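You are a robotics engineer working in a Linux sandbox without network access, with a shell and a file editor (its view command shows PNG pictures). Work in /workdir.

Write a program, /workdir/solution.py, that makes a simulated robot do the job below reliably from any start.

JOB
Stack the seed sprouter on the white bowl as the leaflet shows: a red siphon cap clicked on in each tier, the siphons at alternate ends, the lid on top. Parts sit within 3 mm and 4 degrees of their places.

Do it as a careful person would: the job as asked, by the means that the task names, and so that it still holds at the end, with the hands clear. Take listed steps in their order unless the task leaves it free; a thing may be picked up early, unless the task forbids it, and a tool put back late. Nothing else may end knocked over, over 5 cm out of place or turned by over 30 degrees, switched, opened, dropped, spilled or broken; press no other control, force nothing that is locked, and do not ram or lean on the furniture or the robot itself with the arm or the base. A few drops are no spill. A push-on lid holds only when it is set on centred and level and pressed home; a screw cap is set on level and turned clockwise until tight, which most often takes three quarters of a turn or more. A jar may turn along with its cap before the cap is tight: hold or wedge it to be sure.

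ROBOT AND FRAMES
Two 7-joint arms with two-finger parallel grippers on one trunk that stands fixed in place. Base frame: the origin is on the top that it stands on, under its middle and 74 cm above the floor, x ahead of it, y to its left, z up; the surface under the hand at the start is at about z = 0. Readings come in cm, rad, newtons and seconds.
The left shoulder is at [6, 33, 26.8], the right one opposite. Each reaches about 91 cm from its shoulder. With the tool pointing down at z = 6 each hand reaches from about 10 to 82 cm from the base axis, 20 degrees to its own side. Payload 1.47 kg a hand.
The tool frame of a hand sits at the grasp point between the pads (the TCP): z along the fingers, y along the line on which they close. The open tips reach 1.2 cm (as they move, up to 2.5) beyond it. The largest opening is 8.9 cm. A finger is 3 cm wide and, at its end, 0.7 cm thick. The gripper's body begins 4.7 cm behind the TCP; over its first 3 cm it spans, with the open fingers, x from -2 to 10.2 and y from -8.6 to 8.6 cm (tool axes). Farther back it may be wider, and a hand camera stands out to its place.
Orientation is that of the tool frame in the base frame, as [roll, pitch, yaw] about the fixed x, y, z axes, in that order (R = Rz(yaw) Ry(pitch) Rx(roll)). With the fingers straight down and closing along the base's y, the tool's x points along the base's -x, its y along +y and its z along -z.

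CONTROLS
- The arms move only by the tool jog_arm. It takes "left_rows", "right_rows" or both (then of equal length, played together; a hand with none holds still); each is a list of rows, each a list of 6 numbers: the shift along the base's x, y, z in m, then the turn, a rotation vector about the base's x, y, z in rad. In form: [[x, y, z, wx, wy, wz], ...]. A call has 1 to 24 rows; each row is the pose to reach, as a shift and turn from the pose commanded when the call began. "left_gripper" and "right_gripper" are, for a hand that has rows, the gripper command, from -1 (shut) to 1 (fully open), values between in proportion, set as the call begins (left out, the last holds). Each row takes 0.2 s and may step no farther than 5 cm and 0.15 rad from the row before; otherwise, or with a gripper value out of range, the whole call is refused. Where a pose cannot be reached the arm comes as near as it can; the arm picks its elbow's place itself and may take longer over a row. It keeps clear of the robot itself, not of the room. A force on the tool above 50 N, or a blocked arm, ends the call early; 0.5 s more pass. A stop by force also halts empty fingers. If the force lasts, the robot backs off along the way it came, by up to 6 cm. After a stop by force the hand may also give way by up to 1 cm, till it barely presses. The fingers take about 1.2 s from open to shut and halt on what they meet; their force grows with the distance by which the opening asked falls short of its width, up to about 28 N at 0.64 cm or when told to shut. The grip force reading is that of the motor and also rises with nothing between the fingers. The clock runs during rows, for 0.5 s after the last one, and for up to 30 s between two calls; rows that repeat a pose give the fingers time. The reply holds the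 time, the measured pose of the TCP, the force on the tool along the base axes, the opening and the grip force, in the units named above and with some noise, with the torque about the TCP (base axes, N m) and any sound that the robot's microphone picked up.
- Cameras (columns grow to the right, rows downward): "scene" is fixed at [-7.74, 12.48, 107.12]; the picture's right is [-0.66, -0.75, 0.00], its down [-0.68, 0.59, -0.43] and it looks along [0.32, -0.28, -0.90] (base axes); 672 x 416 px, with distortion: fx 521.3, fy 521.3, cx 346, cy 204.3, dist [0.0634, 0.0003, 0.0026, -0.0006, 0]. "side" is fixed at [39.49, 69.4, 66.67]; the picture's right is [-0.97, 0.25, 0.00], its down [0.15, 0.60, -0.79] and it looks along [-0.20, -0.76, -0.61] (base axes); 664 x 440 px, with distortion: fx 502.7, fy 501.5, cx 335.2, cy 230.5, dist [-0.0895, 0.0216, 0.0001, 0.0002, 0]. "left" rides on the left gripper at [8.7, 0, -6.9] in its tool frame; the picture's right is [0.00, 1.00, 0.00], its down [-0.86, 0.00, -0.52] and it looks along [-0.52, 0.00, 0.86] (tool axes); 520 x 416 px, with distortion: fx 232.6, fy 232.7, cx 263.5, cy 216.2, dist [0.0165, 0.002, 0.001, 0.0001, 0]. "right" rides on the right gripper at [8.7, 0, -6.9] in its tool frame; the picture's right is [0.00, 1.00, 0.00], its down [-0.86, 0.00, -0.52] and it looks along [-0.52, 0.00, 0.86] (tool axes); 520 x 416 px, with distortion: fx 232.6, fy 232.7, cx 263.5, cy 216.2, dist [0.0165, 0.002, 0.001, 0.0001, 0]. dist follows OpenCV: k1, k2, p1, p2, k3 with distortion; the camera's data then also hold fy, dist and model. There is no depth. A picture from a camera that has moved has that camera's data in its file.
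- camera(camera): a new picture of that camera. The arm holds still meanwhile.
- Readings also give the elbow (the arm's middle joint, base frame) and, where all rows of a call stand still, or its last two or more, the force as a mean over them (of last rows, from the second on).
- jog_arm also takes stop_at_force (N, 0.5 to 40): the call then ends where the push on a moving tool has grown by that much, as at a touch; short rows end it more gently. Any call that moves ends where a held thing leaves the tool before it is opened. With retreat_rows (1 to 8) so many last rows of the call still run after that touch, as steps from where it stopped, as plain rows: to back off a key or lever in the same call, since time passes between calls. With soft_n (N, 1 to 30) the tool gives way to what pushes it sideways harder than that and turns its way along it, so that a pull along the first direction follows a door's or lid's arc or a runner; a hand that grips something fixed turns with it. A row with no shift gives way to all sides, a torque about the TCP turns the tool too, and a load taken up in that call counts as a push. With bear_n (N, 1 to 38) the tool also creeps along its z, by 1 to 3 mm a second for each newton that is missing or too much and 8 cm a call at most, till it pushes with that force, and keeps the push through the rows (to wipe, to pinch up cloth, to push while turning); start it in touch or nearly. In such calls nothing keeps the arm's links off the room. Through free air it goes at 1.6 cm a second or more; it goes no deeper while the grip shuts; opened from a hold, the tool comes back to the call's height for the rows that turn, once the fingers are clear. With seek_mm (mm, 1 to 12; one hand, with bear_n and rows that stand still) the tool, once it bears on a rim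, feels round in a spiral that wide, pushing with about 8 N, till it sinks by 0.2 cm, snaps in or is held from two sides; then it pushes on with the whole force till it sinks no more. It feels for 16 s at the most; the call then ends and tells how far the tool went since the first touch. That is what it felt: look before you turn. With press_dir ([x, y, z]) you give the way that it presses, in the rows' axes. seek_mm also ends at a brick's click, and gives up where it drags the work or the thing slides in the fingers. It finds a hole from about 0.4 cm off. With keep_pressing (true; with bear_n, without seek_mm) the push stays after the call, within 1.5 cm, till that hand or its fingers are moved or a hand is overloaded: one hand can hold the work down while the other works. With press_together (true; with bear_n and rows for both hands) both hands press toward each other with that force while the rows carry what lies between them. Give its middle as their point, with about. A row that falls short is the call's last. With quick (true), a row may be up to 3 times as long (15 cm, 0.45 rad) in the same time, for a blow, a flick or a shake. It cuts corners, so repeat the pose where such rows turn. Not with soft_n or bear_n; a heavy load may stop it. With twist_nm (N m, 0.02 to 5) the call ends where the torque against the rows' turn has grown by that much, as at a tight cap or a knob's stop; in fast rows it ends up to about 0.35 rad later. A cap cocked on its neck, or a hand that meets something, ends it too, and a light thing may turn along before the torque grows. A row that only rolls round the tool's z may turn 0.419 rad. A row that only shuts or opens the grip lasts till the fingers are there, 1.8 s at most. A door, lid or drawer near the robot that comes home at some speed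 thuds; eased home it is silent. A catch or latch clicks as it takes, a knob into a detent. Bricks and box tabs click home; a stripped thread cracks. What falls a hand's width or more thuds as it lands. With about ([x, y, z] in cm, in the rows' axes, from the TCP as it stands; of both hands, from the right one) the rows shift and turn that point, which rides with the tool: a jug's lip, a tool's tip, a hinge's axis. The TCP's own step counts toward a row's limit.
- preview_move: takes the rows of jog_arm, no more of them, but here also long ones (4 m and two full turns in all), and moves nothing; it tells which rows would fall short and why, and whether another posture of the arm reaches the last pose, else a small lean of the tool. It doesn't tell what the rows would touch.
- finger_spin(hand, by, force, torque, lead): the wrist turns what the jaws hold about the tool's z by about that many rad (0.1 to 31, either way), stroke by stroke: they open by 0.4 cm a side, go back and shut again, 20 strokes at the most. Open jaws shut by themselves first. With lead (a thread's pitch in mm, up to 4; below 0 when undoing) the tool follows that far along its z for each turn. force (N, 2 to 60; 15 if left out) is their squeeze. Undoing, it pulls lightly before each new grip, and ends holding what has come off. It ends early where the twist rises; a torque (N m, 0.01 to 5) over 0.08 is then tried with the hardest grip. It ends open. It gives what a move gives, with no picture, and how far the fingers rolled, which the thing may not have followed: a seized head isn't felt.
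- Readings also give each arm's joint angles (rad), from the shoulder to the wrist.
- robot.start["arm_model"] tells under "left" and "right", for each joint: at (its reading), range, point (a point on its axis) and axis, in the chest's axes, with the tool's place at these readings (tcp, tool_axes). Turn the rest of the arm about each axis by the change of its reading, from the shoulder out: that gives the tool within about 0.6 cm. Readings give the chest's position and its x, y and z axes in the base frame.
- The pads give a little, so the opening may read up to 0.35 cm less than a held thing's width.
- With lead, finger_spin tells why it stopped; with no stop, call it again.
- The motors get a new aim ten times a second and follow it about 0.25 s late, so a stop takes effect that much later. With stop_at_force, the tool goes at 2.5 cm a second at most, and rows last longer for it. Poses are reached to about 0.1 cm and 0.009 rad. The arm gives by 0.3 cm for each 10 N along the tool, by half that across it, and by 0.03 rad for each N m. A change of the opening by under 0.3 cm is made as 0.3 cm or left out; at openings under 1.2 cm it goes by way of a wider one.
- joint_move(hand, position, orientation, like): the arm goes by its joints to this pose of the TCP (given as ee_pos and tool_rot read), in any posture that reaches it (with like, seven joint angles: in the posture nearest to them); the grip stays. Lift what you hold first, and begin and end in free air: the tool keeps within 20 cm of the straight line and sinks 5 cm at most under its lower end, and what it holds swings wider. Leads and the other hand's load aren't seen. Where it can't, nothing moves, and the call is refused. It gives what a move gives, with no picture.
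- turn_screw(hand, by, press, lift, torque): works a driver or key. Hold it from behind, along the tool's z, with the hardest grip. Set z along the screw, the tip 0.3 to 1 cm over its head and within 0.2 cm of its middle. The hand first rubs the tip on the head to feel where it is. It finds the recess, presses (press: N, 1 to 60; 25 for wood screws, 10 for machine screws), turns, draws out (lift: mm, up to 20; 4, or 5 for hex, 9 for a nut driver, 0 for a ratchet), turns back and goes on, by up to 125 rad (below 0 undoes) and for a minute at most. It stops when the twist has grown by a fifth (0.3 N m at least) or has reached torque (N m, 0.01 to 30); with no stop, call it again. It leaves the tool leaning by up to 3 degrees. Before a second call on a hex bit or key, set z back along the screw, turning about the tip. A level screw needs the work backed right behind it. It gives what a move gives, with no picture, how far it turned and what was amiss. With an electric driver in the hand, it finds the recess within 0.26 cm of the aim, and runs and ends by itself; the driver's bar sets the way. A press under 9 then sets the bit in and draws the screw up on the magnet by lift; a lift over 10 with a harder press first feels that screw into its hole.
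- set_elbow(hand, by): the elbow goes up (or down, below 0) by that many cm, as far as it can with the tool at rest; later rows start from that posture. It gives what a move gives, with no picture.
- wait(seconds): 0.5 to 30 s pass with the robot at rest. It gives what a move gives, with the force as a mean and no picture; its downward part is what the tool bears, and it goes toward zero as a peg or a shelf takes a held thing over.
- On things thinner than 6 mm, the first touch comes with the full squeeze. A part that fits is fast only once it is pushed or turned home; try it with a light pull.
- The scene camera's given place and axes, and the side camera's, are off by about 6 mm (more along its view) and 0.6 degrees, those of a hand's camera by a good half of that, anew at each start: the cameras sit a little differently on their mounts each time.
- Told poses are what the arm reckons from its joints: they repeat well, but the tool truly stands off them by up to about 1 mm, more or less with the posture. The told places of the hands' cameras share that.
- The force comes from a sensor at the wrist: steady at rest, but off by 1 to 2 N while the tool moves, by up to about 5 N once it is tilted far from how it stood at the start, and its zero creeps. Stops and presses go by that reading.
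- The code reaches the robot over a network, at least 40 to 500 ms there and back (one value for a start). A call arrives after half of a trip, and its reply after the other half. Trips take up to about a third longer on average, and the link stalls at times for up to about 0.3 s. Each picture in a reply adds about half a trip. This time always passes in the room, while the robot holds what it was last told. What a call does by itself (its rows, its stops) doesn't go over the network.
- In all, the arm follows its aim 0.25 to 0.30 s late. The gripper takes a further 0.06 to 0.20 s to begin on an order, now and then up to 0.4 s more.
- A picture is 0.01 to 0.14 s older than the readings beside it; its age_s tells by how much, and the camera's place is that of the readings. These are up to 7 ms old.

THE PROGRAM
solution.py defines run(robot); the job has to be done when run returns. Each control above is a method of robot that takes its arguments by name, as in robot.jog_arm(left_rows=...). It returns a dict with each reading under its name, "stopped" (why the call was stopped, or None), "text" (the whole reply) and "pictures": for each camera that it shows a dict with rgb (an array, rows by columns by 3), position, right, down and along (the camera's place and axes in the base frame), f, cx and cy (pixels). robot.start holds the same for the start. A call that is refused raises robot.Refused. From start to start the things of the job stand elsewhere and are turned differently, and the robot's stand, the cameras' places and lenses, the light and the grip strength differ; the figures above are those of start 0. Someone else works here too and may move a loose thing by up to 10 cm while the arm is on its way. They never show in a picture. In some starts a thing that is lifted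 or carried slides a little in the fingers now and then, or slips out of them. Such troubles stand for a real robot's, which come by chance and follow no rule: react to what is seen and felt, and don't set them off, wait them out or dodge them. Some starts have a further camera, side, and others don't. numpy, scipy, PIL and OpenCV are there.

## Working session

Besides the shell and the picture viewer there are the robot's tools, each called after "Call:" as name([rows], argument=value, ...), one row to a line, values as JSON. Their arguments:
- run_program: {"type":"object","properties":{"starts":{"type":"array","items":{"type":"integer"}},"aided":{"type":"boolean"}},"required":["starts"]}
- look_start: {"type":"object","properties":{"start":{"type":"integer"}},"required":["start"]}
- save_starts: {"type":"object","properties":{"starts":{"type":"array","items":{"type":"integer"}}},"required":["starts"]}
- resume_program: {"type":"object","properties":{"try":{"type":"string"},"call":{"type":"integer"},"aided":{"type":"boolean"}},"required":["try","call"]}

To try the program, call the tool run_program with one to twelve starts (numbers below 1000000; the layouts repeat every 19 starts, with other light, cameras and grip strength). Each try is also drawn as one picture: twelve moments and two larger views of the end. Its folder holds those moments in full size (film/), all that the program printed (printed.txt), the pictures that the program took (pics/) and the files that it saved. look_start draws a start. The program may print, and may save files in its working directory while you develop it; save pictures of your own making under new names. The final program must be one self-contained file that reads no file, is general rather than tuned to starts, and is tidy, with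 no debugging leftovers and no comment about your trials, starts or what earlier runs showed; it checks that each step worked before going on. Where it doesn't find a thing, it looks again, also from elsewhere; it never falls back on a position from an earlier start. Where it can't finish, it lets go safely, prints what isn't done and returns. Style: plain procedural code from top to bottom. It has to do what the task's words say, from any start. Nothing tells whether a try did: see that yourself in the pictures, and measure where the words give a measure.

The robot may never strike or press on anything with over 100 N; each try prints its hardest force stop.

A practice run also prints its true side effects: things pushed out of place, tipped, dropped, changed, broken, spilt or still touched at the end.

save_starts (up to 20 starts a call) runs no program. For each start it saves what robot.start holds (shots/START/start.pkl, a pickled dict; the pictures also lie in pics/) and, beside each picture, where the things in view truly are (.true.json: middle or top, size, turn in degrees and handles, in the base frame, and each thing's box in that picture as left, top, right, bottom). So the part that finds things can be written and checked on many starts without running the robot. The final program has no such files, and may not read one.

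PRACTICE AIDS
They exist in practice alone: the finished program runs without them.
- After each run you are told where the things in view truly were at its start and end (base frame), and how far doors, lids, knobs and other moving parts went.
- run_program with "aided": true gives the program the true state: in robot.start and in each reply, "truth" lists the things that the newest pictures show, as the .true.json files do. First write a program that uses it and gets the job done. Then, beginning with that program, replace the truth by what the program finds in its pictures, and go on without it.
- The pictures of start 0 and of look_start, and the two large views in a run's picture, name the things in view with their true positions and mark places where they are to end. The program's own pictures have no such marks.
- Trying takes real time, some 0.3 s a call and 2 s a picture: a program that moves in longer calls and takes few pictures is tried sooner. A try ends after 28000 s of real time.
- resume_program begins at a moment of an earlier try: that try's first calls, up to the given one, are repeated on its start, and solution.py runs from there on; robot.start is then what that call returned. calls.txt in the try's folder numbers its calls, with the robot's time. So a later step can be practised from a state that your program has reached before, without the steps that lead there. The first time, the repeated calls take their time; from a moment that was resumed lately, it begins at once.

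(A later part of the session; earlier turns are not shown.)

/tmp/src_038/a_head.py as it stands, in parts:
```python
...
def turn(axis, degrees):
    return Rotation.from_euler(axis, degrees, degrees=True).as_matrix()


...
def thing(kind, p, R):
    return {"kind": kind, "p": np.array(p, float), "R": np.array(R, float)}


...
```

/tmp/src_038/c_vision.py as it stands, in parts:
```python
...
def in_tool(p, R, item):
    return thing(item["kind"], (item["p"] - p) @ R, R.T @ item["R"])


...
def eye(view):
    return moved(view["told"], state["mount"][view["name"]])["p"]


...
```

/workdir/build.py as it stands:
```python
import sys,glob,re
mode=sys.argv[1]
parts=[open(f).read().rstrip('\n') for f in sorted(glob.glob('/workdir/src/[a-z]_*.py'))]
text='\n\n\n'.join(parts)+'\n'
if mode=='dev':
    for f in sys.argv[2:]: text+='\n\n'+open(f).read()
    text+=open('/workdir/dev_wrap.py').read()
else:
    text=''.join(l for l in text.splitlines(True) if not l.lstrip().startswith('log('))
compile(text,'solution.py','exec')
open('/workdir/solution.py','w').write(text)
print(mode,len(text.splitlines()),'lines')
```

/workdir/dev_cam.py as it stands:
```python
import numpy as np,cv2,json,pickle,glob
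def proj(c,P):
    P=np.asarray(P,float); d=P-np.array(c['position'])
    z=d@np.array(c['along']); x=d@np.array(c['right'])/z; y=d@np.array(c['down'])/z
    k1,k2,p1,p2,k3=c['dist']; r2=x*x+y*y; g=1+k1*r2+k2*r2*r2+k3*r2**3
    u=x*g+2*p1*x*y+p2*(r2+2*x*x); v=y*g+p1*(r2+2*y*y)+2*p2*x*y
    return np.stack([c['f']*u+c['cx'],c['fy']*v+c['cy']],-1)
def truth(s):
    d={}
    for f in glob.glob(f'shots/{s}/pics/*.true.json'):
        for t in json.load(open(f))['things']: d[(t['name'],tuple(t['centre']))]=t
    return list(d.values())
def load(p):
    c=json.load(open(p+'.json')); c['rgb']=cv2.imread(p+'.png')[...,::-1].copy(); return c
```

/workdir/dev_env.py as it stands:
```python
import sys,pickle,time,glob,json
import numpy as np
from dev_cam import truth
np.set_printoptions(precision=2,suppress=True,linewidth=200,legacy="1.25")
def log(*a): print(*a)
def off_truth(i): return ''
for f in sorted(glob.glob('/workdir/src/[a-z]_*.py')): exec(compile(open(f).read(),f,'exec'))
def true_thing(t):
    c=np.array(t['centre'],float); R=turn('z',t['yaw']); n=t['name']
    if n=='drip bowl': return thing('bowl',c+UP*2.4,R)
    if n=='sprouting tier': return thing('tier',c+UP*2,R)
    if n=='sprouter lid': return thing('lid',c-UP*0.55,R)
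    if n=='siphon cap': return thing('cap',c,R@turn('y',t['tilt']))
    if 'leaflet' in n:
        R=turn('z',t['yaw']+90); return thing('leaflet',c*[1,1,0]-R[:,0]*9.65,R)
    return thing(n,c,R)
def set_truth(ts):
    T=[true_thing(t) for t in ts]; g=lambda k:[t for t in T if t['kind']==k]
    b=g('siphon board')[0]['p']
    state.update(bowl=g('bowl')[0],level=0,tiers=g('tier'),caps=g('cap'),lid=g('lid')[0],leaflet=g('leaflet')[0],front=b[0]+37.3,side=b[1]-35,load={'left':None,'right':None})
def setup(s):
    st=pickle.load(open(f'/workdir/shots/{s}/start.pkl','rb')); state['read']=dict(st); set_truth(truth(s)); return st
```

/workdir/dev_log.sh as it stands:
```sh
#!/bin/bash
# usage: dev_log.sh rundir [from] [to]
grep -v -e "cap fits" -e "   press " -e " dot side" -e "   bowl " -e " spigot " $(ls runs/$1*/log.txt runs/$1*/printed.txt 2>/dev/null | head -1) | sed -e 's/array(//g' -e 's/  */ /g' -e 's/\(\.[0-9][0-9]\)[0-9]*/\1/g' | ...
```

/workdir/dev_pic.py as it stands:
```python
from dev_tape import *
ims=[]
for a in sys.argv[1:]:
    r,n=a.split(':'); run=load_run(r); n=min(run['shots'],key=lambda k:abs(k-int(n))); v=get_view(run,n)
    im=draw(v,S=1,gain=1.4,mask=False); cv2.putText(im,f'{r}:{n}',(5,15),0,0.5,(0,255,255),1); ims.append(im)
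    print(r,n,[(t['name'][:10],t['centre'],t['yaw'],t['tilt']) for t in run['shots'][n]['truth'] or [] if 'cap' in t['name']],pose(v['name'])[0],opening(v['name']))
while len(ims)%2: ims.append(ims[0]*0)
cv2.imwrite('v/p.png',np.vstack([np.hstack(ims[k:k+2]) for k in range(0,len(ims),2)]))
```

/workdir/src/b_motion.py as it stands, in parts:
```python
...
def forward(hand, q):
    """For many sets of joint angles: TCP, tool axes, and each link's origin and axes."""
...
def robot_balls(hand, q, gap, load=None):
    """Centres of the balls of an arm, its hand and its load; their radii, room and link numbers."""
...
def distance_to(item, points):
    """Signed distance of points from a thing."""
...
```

View /workdir/v/m.png

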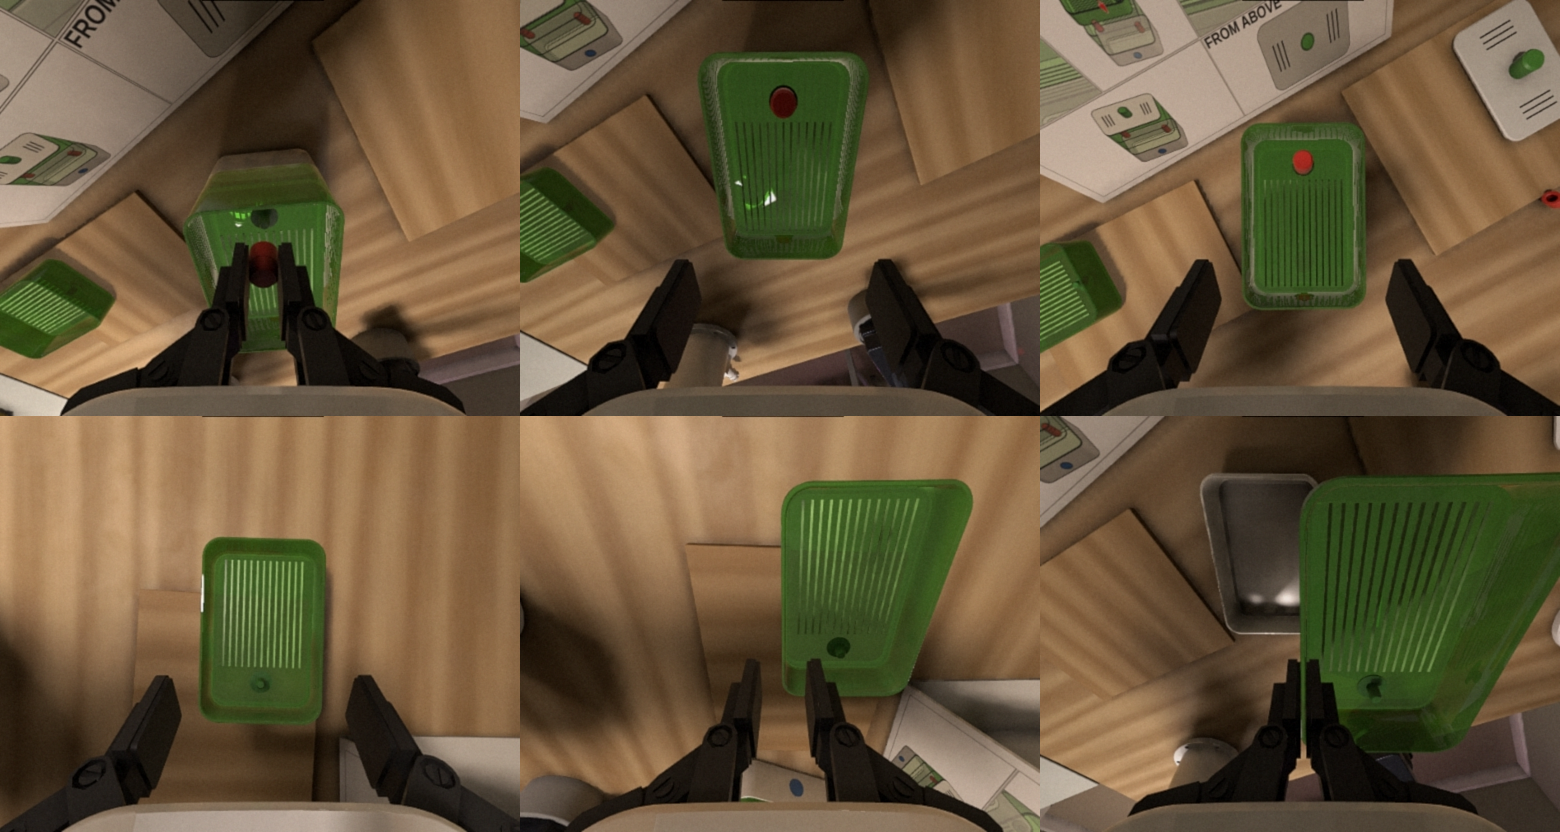

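```bash
cd /workdir; cp solution.py /tmp/final_041.py; cp -r src /tmp/src_041; python build.py dev; cat dev_wrap.py | head -80; for f in 283 286 290 300; do python -c "
import json;d=json.load(open('runs/041_start5009/pics/${f}_left.json'));print({k:d[k] for k in d if k in ('position','along','time','clock','age_s')})"; done
```

```text
dev 2079 lines

# ---- development harness (not part of the final program)
import pickle as _pickle, time as _time, traceback as _tb
np.set_printoptions(precision=2, suppress=True, linewidth=220, legacy="1.25")
_LOG = open('log.txt', 'w')
class _Rec:
    def __init__(self, robot):
        self._r = robot; self.start = robot.start; self.Refused = robot.Refused; self.tape = []; self.truth = robot.start.get('truth')
        self._keep('start', {}, robot.start)
    def _keep(self, name, kw, reply):
        r = {k: v for k, v in reply.items() if k != 'pictures'}
        r['pictures'] = {c: {k: (v if k != 'rgb' else int(v.astype(np.int64).sum())) for k, v in p.items()} for c, p in (reply.get('pictures') or {}).items()}
        self.tape.append((name, kw, r))
    def __getattr__(self, name):
        f = getattr(self._r, name)
        def g(**kw):
            try: reply = f(**kw)
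            except self.Refused as e:
                self.tape.append((name, kw, str(e))); raise
            self._keep(name, kw, reply)
            if name == 'camera': self.truth = reply.get('truth')
            if reply.get('stopped') and 'stop_at_force' not in kw: log('   STOPPED', name, reply['stopped'])
            for l in reply.get('text', '').split('\n'):
                if 'leant' in l: log('   LEANT', l); print('LEANT', len(self.tape) - 1, l)
            if 'heard' in reply.get('text', ''): log('   HEARD', [l for l in reply['text'].split('\n') if 'heard' in l], reply.get('heard'))
            return reply
        return g
def log(*a):
    r = state.get('robot')
    print('[%d %.0fs]' % (len(r.tape) - 1, state['read'].get('clock', 0)) if hasattr(r, 'tape') else '', *[round(float(x), 2) if isinstance(x, (float, np.floating)) else x for x in a], flush=True, file=_LOG)
def off_truth(item):
    t = getattr(state['robot'], 'truth', None)
    if not t: return ''
    name, dz = {'bowl': ('drip bowl', 2.4), 'tier': ('sprouting tier', 2), 'lid': ('sprouter lid', -0.55), 'cap': ('siphon cap', 0)}[item['kind']]
    mid = item['p'] - item['R'][:, 2] * dz
    c = [x for x in t if x['name'] == name]
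    if not c: return ''
    x = min(c, key=lambda x: np.linalg.norm(mid - x['centre']))
    return 'ERR %s yaw %.0f tilt %s' % (mid - x['centre'], wrap(yaw_of(item['R']) - x['yaw']) if item['kind'] != 'cap' else 0, x['tilt'])
_run = run
def run(robot):
    rec = _Rec(robot); t0 = _time.process_time()
    try:
        import signal as _sg
        def _late(*a): raise TimeoutError('dev watchdog')
        _sg.signal(_sg.SIGPROF, _late); _sg.setitimer(_sg.ITIMER_PROF, 400)
    except Exception as e: print('no watchdog', e)
    try: _run(rec)
    except Exception: print(_tb.format_exc())
    finally:
        print('cpu', round(_time.process_time() - t0, 1))
        if getattr(robot, 'replaying', 0) is not True: _pickle.dump(rec.tape, open('tape.pkl', 'wb'))
{'position': [32.52, 0.09, 29.54], 'along': [-0.0006, -0.0007, -1.0], 'age_s': 0.13}
{'position': [39.12, 31.5, 22.89], 'along': [0.002, -0.0057, -1.0], 'age_s': 0.138}
{'position': [34.35, 38.4, 18.07], 'along': [-0.014, -0.5202, -0.8539], 'age_s': 0.124}
{'position': [36.07, -5.94, 26.53], 'along': [-0.4542, 0.2569, -0.8531], 'age_s': 0.107}
```

Call:
run_program(starts=[5009])

```text
start 5009: the program ran to its end; ended at 691 s after 431 calls; force stops 0; side effects: none; picture: runs/042_start5009/film.png
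truly, at the start (base frame, cm): drip bowl middle [32.6, 0.1, 2.4], turned 150.0 degrees; sprouting tier middle [35.0, 16.1, 2.9], turned -3.0 degrees; sprouting tier middle [39.1, 31.6, 2.9], turned -92.0 degrees; sprouting tier middle [35.2, -16.0, 2.9], turned 173.0 degrees; sprouter lid middle [34.9, -31.0, 2.4], turned 0.0 degrees; siphon cap middle [22.7, -18.4, 2.0], turned -90.0 degrees; siphon cap middle [22.7, -24.4, 2.0], turned -90.0 degrees; siphon cap middle [19.0, -27.5, 1.2], turned -170.0 degrees; sprouter leaflet middle [56.4, 0.1, 13.3], turned -90.0 degrees; tray board middle [35.4, 22.7, 0.5], turned -93.0 degrees; siphon board middle [31.9, -24.4, 0.5], turned -90.0 degrees
truly, at the end (base frame, cm): drip bowl middle [32.6, 0.1, 2.4], turned 150.0 degrees; sprouting tier middle [32.7, 0.0, 9.6], turned -30.0 degrees; sprouting tier middle [32.7, 0.1, 13.0], turned 150.0 degrees; sprouting tier middle [32.6, 0.1, 6.2], turned 150.0 degrees; sprouter lid middle [32.7, 0.2, 15.9], turned -30.0 degrees; siphon cap middle [28.5, 2.4, 6.1], turned -124.0 degrees; siphon cap middle [36.9, -2.3, 9.5], turned -7.0 degrees; siphon cap middle [28.6, 2.5, 12.9], turned 176.0 degrees; siphon board middle [31.9, -24.4, 0.5], turned -90.0 degrees; tray board middle [35.4, 22.7, 0.5], turned -93.0 degrees
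The sprouter is stacked.
cpu 14.7
```

```bash
cd /workdir; W=220 ./dev_log.sh 042_start5009 | awk '/STEP stack_tier 0 level 2/{f=1} f' | head -20; cat dev_show.py; cat dev_carry.py
```

```text
[242 382s] STEP stack_tier 0 level 2
[245 387s] tier [39.13 31.66 4.85] 88.28 tilt 0.3 shift [-0.07 0.16 -0.05] found 0.94 0.03 
[245 387s] grip ('left', 0.42, [2. , 4.86, 0.45]), [ 0.11, -0.47, -0. , 2.85, 0.01, 0.76, 1.65]))
[249 393s] tier [39.1 31.61 4.89] -91.85 tilt 0.15 shift [-0.03 -0.04 0.04] found 1.0 0.03 
[251 400s] lowered [-0.02 0. 0.07] [-0.5 0.6 0.3]
[252 401s] shut 0.28 [-0.6 0.4 0.6] [2. 4.86 0.4 ]
[258 411s] stack [32.71 0.01 11.56] -29.72 shift [-0.01 -0.01 0. ] found 1.0 0.04 tilt 0.05 
[263 417s] in hand [1.96 4.86 0.39] shift [-0.04 0. -0. ] turn [0.07 0.02 0.1 ] found 0.93 0.08 
[268 426s] lowered [ 0. -0.05 0.41] [-0.3 0.6 0.4]
[268 426s] nest 0.01 [-0.12, 0.0, 0.02]
[270 428s] pull [-0.11 0.12] [-0.1 0.08 0.04] [-0.4 0.5 0.7]
[276 436s] on stack tier [ 0.08 -0.04 0.01] yaw 0.08 tilt 0.2 found 1.0 0.04 
[276 436s] STEP fit_siphon 0 level 3
[282 446s] cap [ 19.01 -27.44 1.06] [0.59 0.59 0.55] found 0.89 0.05 
[282 446s] end 1.0 facing 0.57 ratio 0.64
[282 446s] cap plan ('left', 11.94, -15, [0. , 0. , 2.15]), [-0.66, 0. , 0.75]), [1.16, 0.55, 0.16, 1.73, 0.22, 0.75, 1.92]))
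[287 457s] cap from hover [-0.06 -0.14 0.02] found 0.92 
[292 467s] lowered [0.01 0.01 0.47] [-0.6 0.2 1.1]
[294 470s] shut 1.6 [-0.5 0.1 0.2] [ 0.13 -0. 2.69]
[299 481s] lowered [ 0.05 -0.04 0.4 ] [-0.3 0.5 0.5]
import sys,pickle,glob
import numpy as np
np.set_printoptions(precision=2,suppress=True,linewidth=200)
d=glob.glob(f'/workdir/runs/{sys.argv[1]}*')[0]
tape=pickle.load(open(d+'/tape.pkl','rb'))
for n in range(int(sys.argv[2]),int(sys.argv[3])+1):
    name,kw,r=tape[n]
    if name in('wait','camera') and len(sys.argv)<5: continue
    k={a:(np.array(b)[-1]*[100,100,100,1,1,1] if a.endswith('rows') else np.array(b) if isinstance(b,list) else b) for a,b in kw.items()}
    print(n,name,*[f'{a}={b}' for a,b in k.items()])
    if isinstance(r,str): print('    REFUSED',r); continue
    h=kw.get('hand') or ('left' if 'left_rows' in kw else 'right')
    if h+'_ee_pos' in r: print('    ->',np.array(r[h+'_ee_pos']),np.array(r[h+'_joint angles']),'F',r[h+'_contact_force'],'gap',r[h+'_finger_gap'],r['stopped'] or '')
import sys,pickle,glob
from dev_env import *
np.set_printoptions(precision=1,suppress=True,linewidth=200)
rows=[]
for pat in sys.argv[1:]:
  for d in sorted(glob.glob(f'/workdir/runs/{pat}*')):
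    try: tape=pickle.load(open(d+'/tape.pkl','rb'))
    except Exception: continue
    cur={}; last=dict(tape[0][2])
    for n,(name,kw,r) in enumerate(tape):
        if isinstance(r,str): continue
        for h in('left','right'):
            g=kw.get(h+'_gripper')
            if g==-1 and r[h+'_finger_gap']>0.1: cur[h]=dict(n=n,t=r['clock'],gap=r[h+'_finger_gap'],z=0,L=0,v=0,jm=0,dq=0)
            elif g is not None and h in cur:
                c=cur.pop(h); c['T']=last['clock']-c['t']; c['endz']=last[h+'_ee_pos'][2]; c['d']=d[-8:]; rows.append(c)
            elif h in cur and name=='joint_move' and kw['hand']==h:
                line=np.linspace(last[h+'_joint angles'],r[h+'_joint angles'],20); tcp,tool=forward(h,line)[:2]; tip=tcp+2.4*tool[:,:,2]
                c=cur[h]; L=np.linalg.norm(np.diff(tip,axis=0),axis=1).sum(); c['z']=max(c['z'],tip[:,2].max()); c['L']+=L; c['jm']+=1
                c['v']=max(c['v'],L/(r['clock']-last['clock'])); c['dq']+=np.abs(line[-1]-line[0]).max()
        last.update(r)
for name,sel in(('cap regrasp',lambda c:c['gap']>1.2 and c['gap']<2.3 and c['endz']<6.2 and c['T']<19),('cap seat',lambda c:1.2<c['gap']<2.3 and not(c['endz']<6.2 and c['T']<19)),('tier',lambda c:c['gap']<0.6),('lid',lambda c:c['gap']>=2.3)):
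    R=[c for c in rows if sel(c)]
    print(name,len(R))
    for k in('z','L','v','jm','dq','T'): print('   ',k,np.percentile([c[k] for c in R],[10,50,75,90,100]))
```

```bash
cd /workdir; python dev_show.py 042_start5009 246 262 all; cat dev_env.py; cat runs/041_start5009/pics/300_left.json; cat runs/041_start5009/pics/290_left.json
```

```text
246 joint_move hand=left position=[34.21 29.81 11.2 ] like=[ 0.11 -0.47 -0.    2.85  0.01  0.76  1.65] orientation=[-3.14  0.01  1.54]
    -> [34.22 29.8  11.21] [ 0.1  -0.46  0.01  2.85  0.01  0.76  1.64] F [-0.2, 0.6, 0.2] gap 8.88 
247 jog_arm left_rows=[0. 0. 0. 0. 0. 0.] left_gripper=-0.4382022471910113
    -> [34.22 29.78 11.21] [ 0.1  -0.46  0.01  2.85  0.01  0.76  1.65] F [-0.3, 0.5, 0.1] gap 2.48 
248 wait seconds=0.5
    -> [ 26.8  -33.01  54.23] [-0.01 -0.7   0.    1.7   0.01  2.   -0.  ] F [-0.2, 0.2, 0.0] gap 8.88 
249 camera camera=left
250 jog_arm left_rows=[-0.01  0.03 -4.7  -0.    0.   -0.  ] stop_at_force=4.5
    -> [34.23 29.78  6.49] [ 0.1  -0.3   0.01  2.89  0.01  0.55  1.64] F [-0.9, 0.9, 0.2] gap 2.48 
251 jog_arm left_rows=[-0.02  0.03 -1.18 -0.    0.   -0.  ] stop_at_force=3.5
    -> [34.19 29.81  5.38] [ 0.1  -0.26  0.01  2.9   0.03  0.5   1.62] F [-0.5, 0.6, 0.3] gap 2.48 
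252 jog_arm left_rows=[0. 0. 0. 0. 0. 0.] left_gripper=-1.0
    -> [34.17 29.81  5.27] [ 0.1  -0.25  0.01  2.9   0.03  0.49  1.62] F [-0.6, 0.4, 0.6] gap 0.28 
253 jog_arm left_rows=[0. 0. 1. 0. 0. 0.]
    -> [34.16 29.8   6.32] [ 0.1  -0.3   0.01  2.9   0.03  0.54  1.63] F [-0.8, 0.4, -0.7] gap 0.28 
254 jog_arm left_rows=[0.   0.   4.85 0.   0.   0.  ]
    -> [34.17 29.87 11.19] [ 0.09 -0.46  0.01  2.85  0.02  0.76  1.63] F [-0.6, 0.7, -0.9] gap 0.28 
255 joint_move hand=left position=[31.4  14.1  16.95] like=[ 0.53 -0.46  0.11  2.65  0.06  0.95  1.1 ] orientation=[-3.14  0.    0.51]
    -> [31.43 14.06 16.93] [ 0.49 -0.45  0.14  2.65  0.08  0.95  1.09] F [-0.5, 0.6, -0.9] gap 0.28 
256 joint_move hand=left position=[28.63 -1.68 19.74] like=[ 0.87 -0.15  0.12  2.29  0.02  1.    0.45] orientation=[ 3.14  0.01 -0.52]
    -> [28.67 -1.69 19.73] [ 0.81 -0.15  0.17  2.29  0.03  1.    0.45] F [-0.1, 0.8, -0.5] gap 0.28 
257 wait seconds=0.5
    -> [ 26.8  -33.02  54.23] [-0.01 -0.7   0.    1.7   0.01  2.   -0.  ] F [-0.4, 0.3, -0.1] gap 8.88 
258 camera camera=left
259 jog_arm left_rows=[ 4.72  6.91 -1.76  0.    0.   -0.  ]
    -> [33.37  5.31 17.93] [ 0.72 -0.2   0.07  2.4   0.02  0.95  0.26] F [-0.5, 0.3, -0.3] gap 0.28 
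260 jog_arm left_rows=[ 0.02 -0.09  0.04  0.    0.   -0.  ]
    -> [33.37  5.2  17.99] [ 0.72 -0.2   0.07  2.39  0.02  0.96  0.25] F [-0.5, 0.5, 0.1] gap 0.28 
261 jog_arm left_rows=[ 0.02  0.02 -0.02 -0.   -0.01  0.01]
    -> [33.37  5.21 17.96] [ 0.72 -0.2   0.07  2.4   0.02  0.95  0.26] F [-0.7, 0.6, 0.0] gap 0.28 
262 wait seconds=0.5
    -> [ 26.81 -33.01  54.23] [-0.01 -0.7   0.    1.7   0.01  2.   -0.  ] F [-0.5, 0.4, -0.1] gap 8.88 
import sys,pickle,time,glob,json
import numpy as np
from dev_cam import truth
np.set_printoptions(precision=2,suppress=True,linewidth=200,legacy="1.25")
def log(*a): print(*a)
def off_truth(i): return ''
for f in sorted(glob.glob('/workdir/src/[a-z]_*.py')): exec(compile(open(f).read(),f,'exec'))
def true_thing(t):
    c=np.array(t['centre'],float); R=turn('z',t['yaw']); n=t['name']
    if n=='drip bowl': return thing('bowl',c+UP*2.4,R)
    if n=='sprouting tier': return thing('tier',c+UP*2,R)
    if n=='sprouter lid': return thing('lid',c-UP*0.55,R)
    if n=='siphon cap': return thing('cap',c,R@turn('y',t['tilt']))
    if 'leaflet' in n:
        R=turn('z',t['yaw']+90); return thing('leaflet',c*[1,1,0]-R[:,0]*9.65,R)
    return thing(n,c,R)
def set_truth(ts):
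    T=[true_thing(t) for t in ts]; g=lambda k:[t for t in T if t['kind']==k]
    b=g('siphon board')[0]['p']
    state.update(bowl=g('bowl')[0],level=0,tiers=g('tier'),caps=g('cap'),lid=g('lid')[0],leaflet=g('leaflet')[0],front=b[0]+37.3,side=b[1]-35,load={'left':None,'right':None})
def setup(s):
    st=pickle.load(open(f'/workdir/shots/{s}/start.pkl','rb')); state['read']=dict(st); set_truth(truth(s)); return st
{"position": [36.07, -5.94, 26.53], "right": [-0.4909, -0.8712, -0.001], "down": [-0.7434, 0.4183, 0.5218], "along": [-0.4542, 0.2569, -0.8531], "f": 232.6, "cx": 263.5, "cy": 216.2, "fy": 232.7, "dist": [0.0165, 0.002, 0.001, 0.0001, 0], "model": "radial", "age_s": 0.107}{"position": [34.35, 38.4, 18.07], "right": [0.9995, -0.0294, 0.0016], "down": [-0.026, -0.8536, 0.5204], "along": [-0.014, -0.5202, -0.8539], "f": 232.6, "cx": 263.5, "cy": 216.2, "fy": 232.7, "dist": [0.0165, 0.002, 0.001, 0.0001, 0], "model": "radial", "age_s": 0.124}
```

View /workdir/runs/041_start5009/film.png

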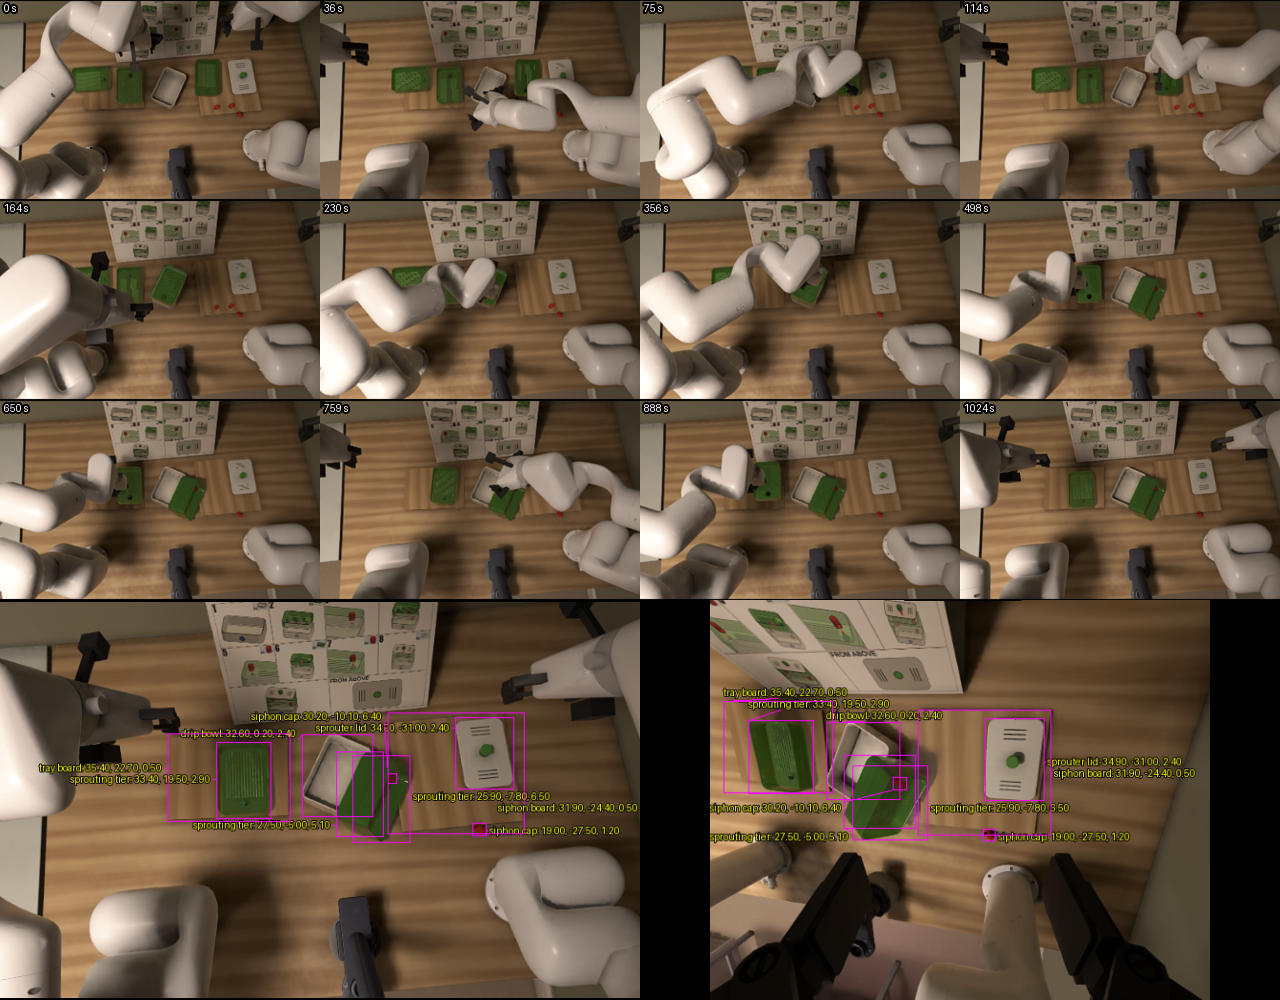

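```bash
cd /workdir; cat > /tmp/t.py <<'E'
from dev_env import *
tape=pickle.load(open('runs/042_start5009/tape.pkl','rb'))
load=thing('tier',[2,4.86,0.4],np.eye(3))
q=[np.array(tape[n][2]['left_joint angles']) for n in (252,254,255,256)]
tcp,tool=forward('left',np.array(q))[:2]
item=thing('tier',[39.1,31.61,4.89],turn('z',-91.85))
load=in_tool(tcp[0],tool[0],item); print(load)
stack=thing('stack',[32.71,0,11.56],turn('z',-29.7))
for a,b in zip(q[1:],q[2:]):
    line=np.linspace(a,b,21)
    C,r,room,links=robot_balls('left',line,0.3,load)
    d=(distance_to(stack,C)-r)
    print(np.round(d.min(1),2)); print(forward('left',line)[0][::4])
E
PYTHONPATH=.:$PYTHONPATH python /tmp/t.py; ls runs/042_start5009/pics | tr '\n' ' '
```

```text
{'kind': 'tier', 'p': array([1.99, 4.83, 0.36]), 'R': array([[-1.  , -0.  , -0.01],
       [-0.  ,  1.  , -0.  ],
       [ 0.01, -0.  , -1.  ]])}
[17.79 17.   16.19 15.39 14.58 13.77 12.96 12.08 11.18 10.28  9.19  8.01  6.82  5.64  4.46  3.28  2.1   1.    0.35  0.62  0.91]
[[34.18 29.88 11.16]
 [34.46 26.84 12.29]
 [34.34 23.68 13.43]
 [33.82 20.45 14.59]
 [32.85 17.21 15.75]
 [31.45 14.03 16.93]]
[0.91 1.11 1.3  1.48 1.66 1.83 2.   2.16 2.31 2.46 2.61 2.76 2.89 3.01 3.15 3.26 3.36 3.47 3.56 3.65 3.72]
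[[31.45 14.03 16.93]
 [31.49 11.04 17.69]
 [31.24  7.94 18.35]
 [30.69  4.77 18.9 ]
 [29.84  1.57 19.35]
 [28.67 -1.64 19.7 ]]
000_left.json 000_left.png 000_right.json 000_right.png 000_scene.json 000_scene.png 000_side.json 000_side.png 010_right.json 010_right.png 012_left.json 012_left.png 018_right.json 018_right.png 022_right.json 022_right.png 025_right.json 025_right.png 029_right.json 029_right.png 033_right.json 033_right.png 036_right.json 036_right.png 044_left.json 044_left.png 048_left.json 048_left.png 052_left.json 052_left.png 055_left.json 055_left.png 059_left.json 059_left.png 063_left.json 063_left.png 071_right.json 071_right.png 076_right.json 076_right.png 086_right.json 086_right.png 093_right.json 093_right.png 109_right.json 109_right.png 112_right.json 112_right.png 118_right.json 118_right.png 129_left.json 129_left.png 142_left.json 142_left.png 148_left.json 148_left.png 162_left.json 162_left.png 181_left.json 181_left.png 184_left.json 184_left.png 189_left.json 189_left.png 199_left.json 199_left.png 206_left.json 206_left.png 219_left.json 219_left.png 222_left.json 222_left.png 225_left.json 225_left.png 230_left.json 230_left.png 240_left.json 240_left.png 246_left.json 246_left.png 259_left.json 259_left.png 282_left.json 282_left.png 285_left.json 285_left.png 289_left.json 289_left.png 299_left.json 299_left.png 304_left.json 304_left.png 318_left.json 318_left.png 321_left.json 321_left.png 325_left.json 325_left.png 330_left.json 330_left.png 353_left.json 353_left.png 356_left.json 356_left.png 359_left.json 359_left.png 363_left.json 363_left.png 381_left.json 381_left.png 384_left.json 384_left.png 389_left.json 389_left.png 399_left.json 399_left.png 405_left.json 405_left.png 418_left.json 418_left.png 436_left.json 436_left.png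 444_right.json 444_right.png 451_right.json 451_right.png 459_right.json 459_right.png 465_right.json 465_right.png 477_right.json 477_right.png 
```

```bash
cd /workdir; python dev_show.py 037_start221 224 230; W=200 ./dev_log.sh 037_start221 215 240; cat > /tmp/t.py <<'E'
from dev_env import *
import re
rows=[]
for d in sorted(glob.glob('runs/03[789]_*')+glob.glob('runs/040_*')+glob.glob('runs/042_*')):
    tape=pickle.load(open(d+'/tape.pkl','rb'))
    for n,(name,kw,r) in enumerate(tape):
        if name=='joint_move' and not isinstance(r,str):
            f=np.linalg.norm(r[kw['hand']+'_contact_force'])
            if f>4: print(d,n,f,r[kw['hand']+'_ee_pos'],r[kw['hand']+'_finger_gap'])
E
PYTHONPATH=.:$PYTHONPATH python /tmp/t.py
```

```text
224 jog_arm left_rows=[0. 0. 0. 0. 0. 0.] left_gripper=-1.0
    -> [34.25 33.79  5.34] [-0.01 -0.26 -0.02  2.91 -0.01  0.49 -1.62] F [0.3, -0.3, -0.1] gap 0.3 
225 jog_arm left_rows=[0. 0. 1. 0. 0. 0.]
    -> [34.25 33.79  6.31] [-0.01 -0.3  -0.02  2.9  -0.01  0.54 -1.62] F [0.0, -0.2, -0.2] gap 0.3 
226 jog_arm left_rows=[0.   0.   4.87 0.   0.   0.  ]
    -> [34.21 33.76 11.18] [-0.01 -0.47 -0.02  2.85 -0.02  0.76 -1.62] F [0.0, -0.2, -1.1] gap 0.3 
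227 joint_move hand=left position=[33.11 19.11 15.25] like=[ 0.22 -0.49  0.27  2.72  0.12  0.9  -0.66] orientation=[-3.11  0.02 -1.05]
    -> [33.12 19.09 15.27] [ 0.23 -0.49  0.27  2.72  0.12  0.9  -0.66] F [0.1, -0.2, -0.9] gap 0.3 
228 joint_move hand=left position=[32.    4.41 16.33] like=[ 0.33 -0.22  0.49  2.44  0.13  0.9   0.2 ] orientation=[ 3.14  0.   -0.52]
    -> [32.2   4.16 17.18] [ 0.31 -0.22  0.51  2.42  0.13  0.92  0.21] F [0.7, 1.5, 13.5] gap 0.59 
[217 345s] tier [39.08 31.67 4.87] 88.32 tilt 0.08 shift [-0.12 0.17 -0.03] found 1.0 0.03 
[217 345s] grip ('left', 0.85, [ 2. , -4.86, 0.45]), [-0.03, -0.47, -0. , 2.85, 0. , 0.76, -1.63]))
[221 351s] tier [39.05 31.67 4.87] -91.7 tilt 0.33 shift [-0.03 -0. 0. ] found 1.0 0.03 
[223 358s] lowered [ 0. -0.01 -0.04] [ 0.2 -0.1 0. ] False
[224 360s] shut 0.3 [ 0.3 -0.3 -0.1] [ 1.98 -4.86 0.47]
[230 369s] stack [32.5 -0.29 8.17] 147.68 shift [-0.06 -0.33 -0.03] found 1.0 0.04 tilt 0.02 
runs/037_start216 111 4.264973622427224 [27.57, -20.16, 11.01] 1.67
runs/037_start221 228 13.601102896456597 [32.2, 4.16, 17.18] 0.59
runs/038_start229 167 6.155485358604958 [36.01, -10.93, 6.82] 1.68
runs/038_start229 174 4.154515615568198 [40.67, -9.13, 14.14] 2.69
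runs/039_start244 142 4.170131892398609 [42.0, -18.16, 6.79] 1.67
runs/039_start244 464 4.1012193308819755 [39.17, -20.99, 6.85] 1.67
```

```bash
cd /workdir; W=200 ./dev_log.sh 037_start221 229 275; python dev_show.py 037_start221 228 238; python dev_pic.py 037_start221:221 037_start221:230
```

```text
[230 369s] stack [32.5 -0.29 8.17] 147.68 shift [-0.06 -0.33 -0.03] found 1.0 0.04 tilt 0.02 
[242 388s] on stack tier [-2.54 -0.97 2.97] yaw 12.1 tilt 28.33 found 0.62 0.05 
[252 401s] survey ('lid', [ 34.8, -30.9, 1.8]), 0.99) ('tier', [ 34.8, -30.1, 4.9]), 0.48) ('tier', [ 6. , -32.5, 4.9]), 0.43) ('tier', [ 6. , 32.7, 4.9]), 0.41) ('tier', [52.4, 19.1, 4.9]), 0.4) ('ti
228 joint_move hand=left position=[32.    4.41 16.33] like=[ 0.33 -0.22  0.49  2.44  0.13  0.9   0.2 ] orientation=[ 3.14  0.   -0.52]
    -> [32.2   4.16 17.18] [ 0.31 -0.22  0.51  2.42  0.13  0.92  0.21] F [0.7, 1.5, 13.5] gap 0.59 
231 jog_arm left_rows=[-4.   -7.46 -2.   -0.    0.01 -0.04]
    -> [28.02 -3.12 14.66] [ 0.38 -0.06  0.64  2.35  0.04  0.83  0.44] F [-0.7, 2.8, 5.0] gap 0.85 
232 jog_arm left_rows=[ 0.21 -0.22 -0.01  0.01  0.01 -0.01]
    -> [28.2  -3.49 14.73] [ 0.38 -0.04  0.64  2.32  0.03  0.85  0.44] F [-1.5, 2.5, 5.8] gap 0.85 
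233 jog_arm left_rows=[ 0.03  0.15 -0.08 -0.    0.    0.  ]
    -> [28.27 -3.45 14.74] [ 0.38 -0.04  0.64  2.33  0.04  0.84  0.42] F [-1.7, 1.2, 6.2] gap 0.85 
234 jog_arm left_rows=[-0.04  0.11 -0.09  0.01 -0.    0.  ]
    -> [28.21 -3.25 14.6 ] [ 0.38 -0.05  0.64  2.34  0.05  0.84  0.41] F [-1.9, 0.8, 5.8] gap 0.81 
235 jog_arm left_rows=[0. 0. 0. 0. 0. 0.] left_gripper=-0.4382022471910113
    -> [28.17 -3.38 14.75] [ 0.38 -0.05  0.64  2.34  0.04  0.84  0.43] F [0.0, -0.4, -0.2] gap 2.52 
236 jog_arm left_rows=[0.  0.  3.5 0.  0.  0. ]
    -> [28.18 -2.98 17.66] [ 0.38 -0.1   0.62  2.28  0.09  0.96  0.37] F [0.0, -0.4, -0.5] gap 2.52 
237 joint_move hand=left position=[31.98 28.38 37.7 ] like=[ 0.   -0.95  0.    2.42  0.2   1.42  0.  ] orientation=[ 2.94 -0.25  0.03]
    -> [31.94 28.38 37.71] [ 0.01 -0.95 -0.01  2.42  0.2   1.42  0.  ] F [0.1, -0.7, -0.1] gap 2.52 
238 joint_move hand=left position=[26.78 33.   54.24] like=[ 0.  -0.7  0.   1.7  0.   2.   0. ] orientation=[ 3.14 -0.14  0.  ]
    -> [26.81 33.03 54.26] [-0.01 -0.7   0.    1.7   0.01  2.   -0.01] F [0.1, -0.5, -0.3] gap 2.52 
037_start221 221 [] [34.26 33.84 11.14] 2.48
037_start221 230 [] [32.23  4.12 17.19] 0.59
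```

View /workdir/v/p.png

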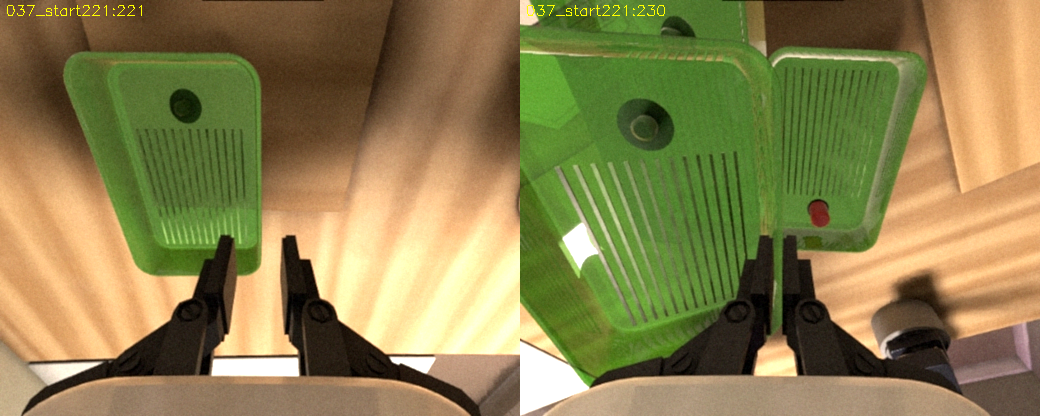

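```bash
cd /workdir; cp runs/042_start5009/pics/299_left.png /tmp/a.png; python dev_pic.py 042_start5009:258 037_start221:230; python - <<'E'
from PIL import Image
a=Image.open('/workdir/v/p.png').convert('RGB'); b=Image.open('/workdir/runs/041_start5009/pics/300_left.png').convert('RGB')
o=Image.new('RGB',(a.width+520,416)); o.paste(a,(0,0)); o.paste(b,(a.width,0)); o.save('/workdir/v/m.png')
E
```

```text
042_start5009 258 [] [28.67 -1.69 19.73] 0.28
037_start221 230 [] [32.23  4.12 17.19] 0.59
```

View /workdir/v/m.png

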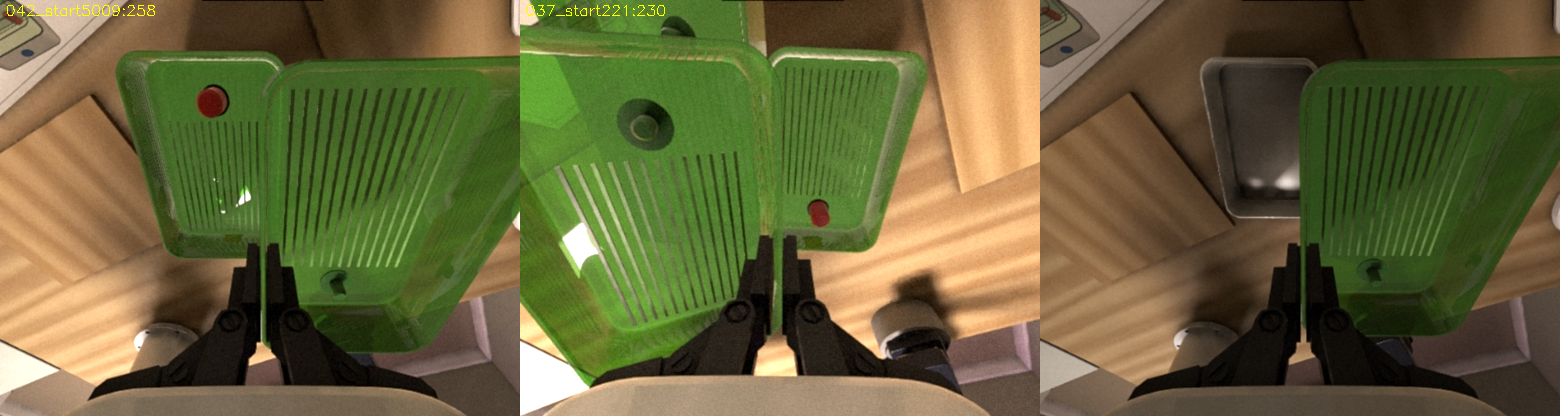

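```bash
cd /workdir; W=420 ./dev_log.sh 037_start221 240 300 | head -30; cat dev_slips.py; python dev_slips.py 2>&1 | tail -5
```

```text
[242 388s] on stack tier [-2.54 -0.97 2.97] yaw 12.1 tilt 28.33 found 0.62 0.05 
[252 401s] survey ('lid', [ 34.8, -30.9, 1.8]), 0.99) ('tier', [ 34.8, -30.1, 4.9]), 0.48) ('tier', [ 6. , -32.5, 4.9]), 0.43) ('tier', [ 6. , 32.7, 4.9]), 0.41) ('tier', [52.4, 19.1, 4.9]), 0.4) ('tier', [32.8, 1.9, 4.9]), 0.4) caps [[ 22.66, -24.29, 1.5 ]), [ 19.29, -27.5 , 1.5 ])] bowl [32.5 -0.29 4.77] -57.5 59.0
[282 448s] survey ('lid', [ 34.8, -30.9, 1.8]), 0.99) ('tier', [ 34.4, -30.5, 4.9]), 0.44) ('tier', [24.4, 2.3, 4.9]), 0.42) ('tier', [34. , 2.7, 4.9]), 0.4) ('tier', [ 6. , 33.5, 4.9]), 0.4) ('tier', [50.4, 16.7, 4.9]), 0.4) caps [[ 19.16, -27.62, 1.5 ]), [ 22.83, -24.04, 1.5 ])] bowl [32.5 -0.29 4.77] -57.5 59.0
[282 448s] STEP stack_tier 3 level 1
[286 455s] tier [22.83 0.38 17.9 ] -64.93 tilt 24.57 shift [-7. 0.13 3.36] found 0.52 0.27 
[289 458s] tier [22.04 -1.91 14.93] -67.7 tilt 0.25 shift [-7.8 -2.17 0.39] found 0.4 0.14 
[292 462s] tier [22.03 -1.86 13.51] -67.56 tilt 0.15 shift [-7.8 -2.12 -1.03] found 0.35 0.13 
[295 465s] tier [22.03 -1.91 15.1 ] -67.59 tilt 9.92 shift [-7.81 -2.16 0.56] found 0.49 1.04 
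[295 465s] grip None
import sys,pickle,glob
import numpy as np
np.set_printoptions(precision=1,suppress=True,linewidth=200)
for pat in sys.argv[1:]:
  for d in sorted(glob.glob(f'/workdir/runs/{pat}*')):
    try: tape=pickle.load(open(d+'/tape.pkl','rb'))
    except Exception: continue
    shut={}
    for n,(name,kw,r) in enumerate(tape):
        if isinstance(r,str): continue
        for h in('left','right'):
            if kw.get(h+'_gripper')==-1: shut[h]=(n,r['clock'],np.array(r[h+'_ee_pos']),r[h+'_finger_gap'])
        s=r.get('stopped') or ''
        if 'left the tool' in s:
            h='left' if 'left hand' in s else 'right'
            k=shut[h]
            print(d[-12:],n,name,'gap',k[3],'dt %.1f'%(r['clock']-k[1]),'from',k[2],'at',np.array(r[h+'_ee_pos']))
```

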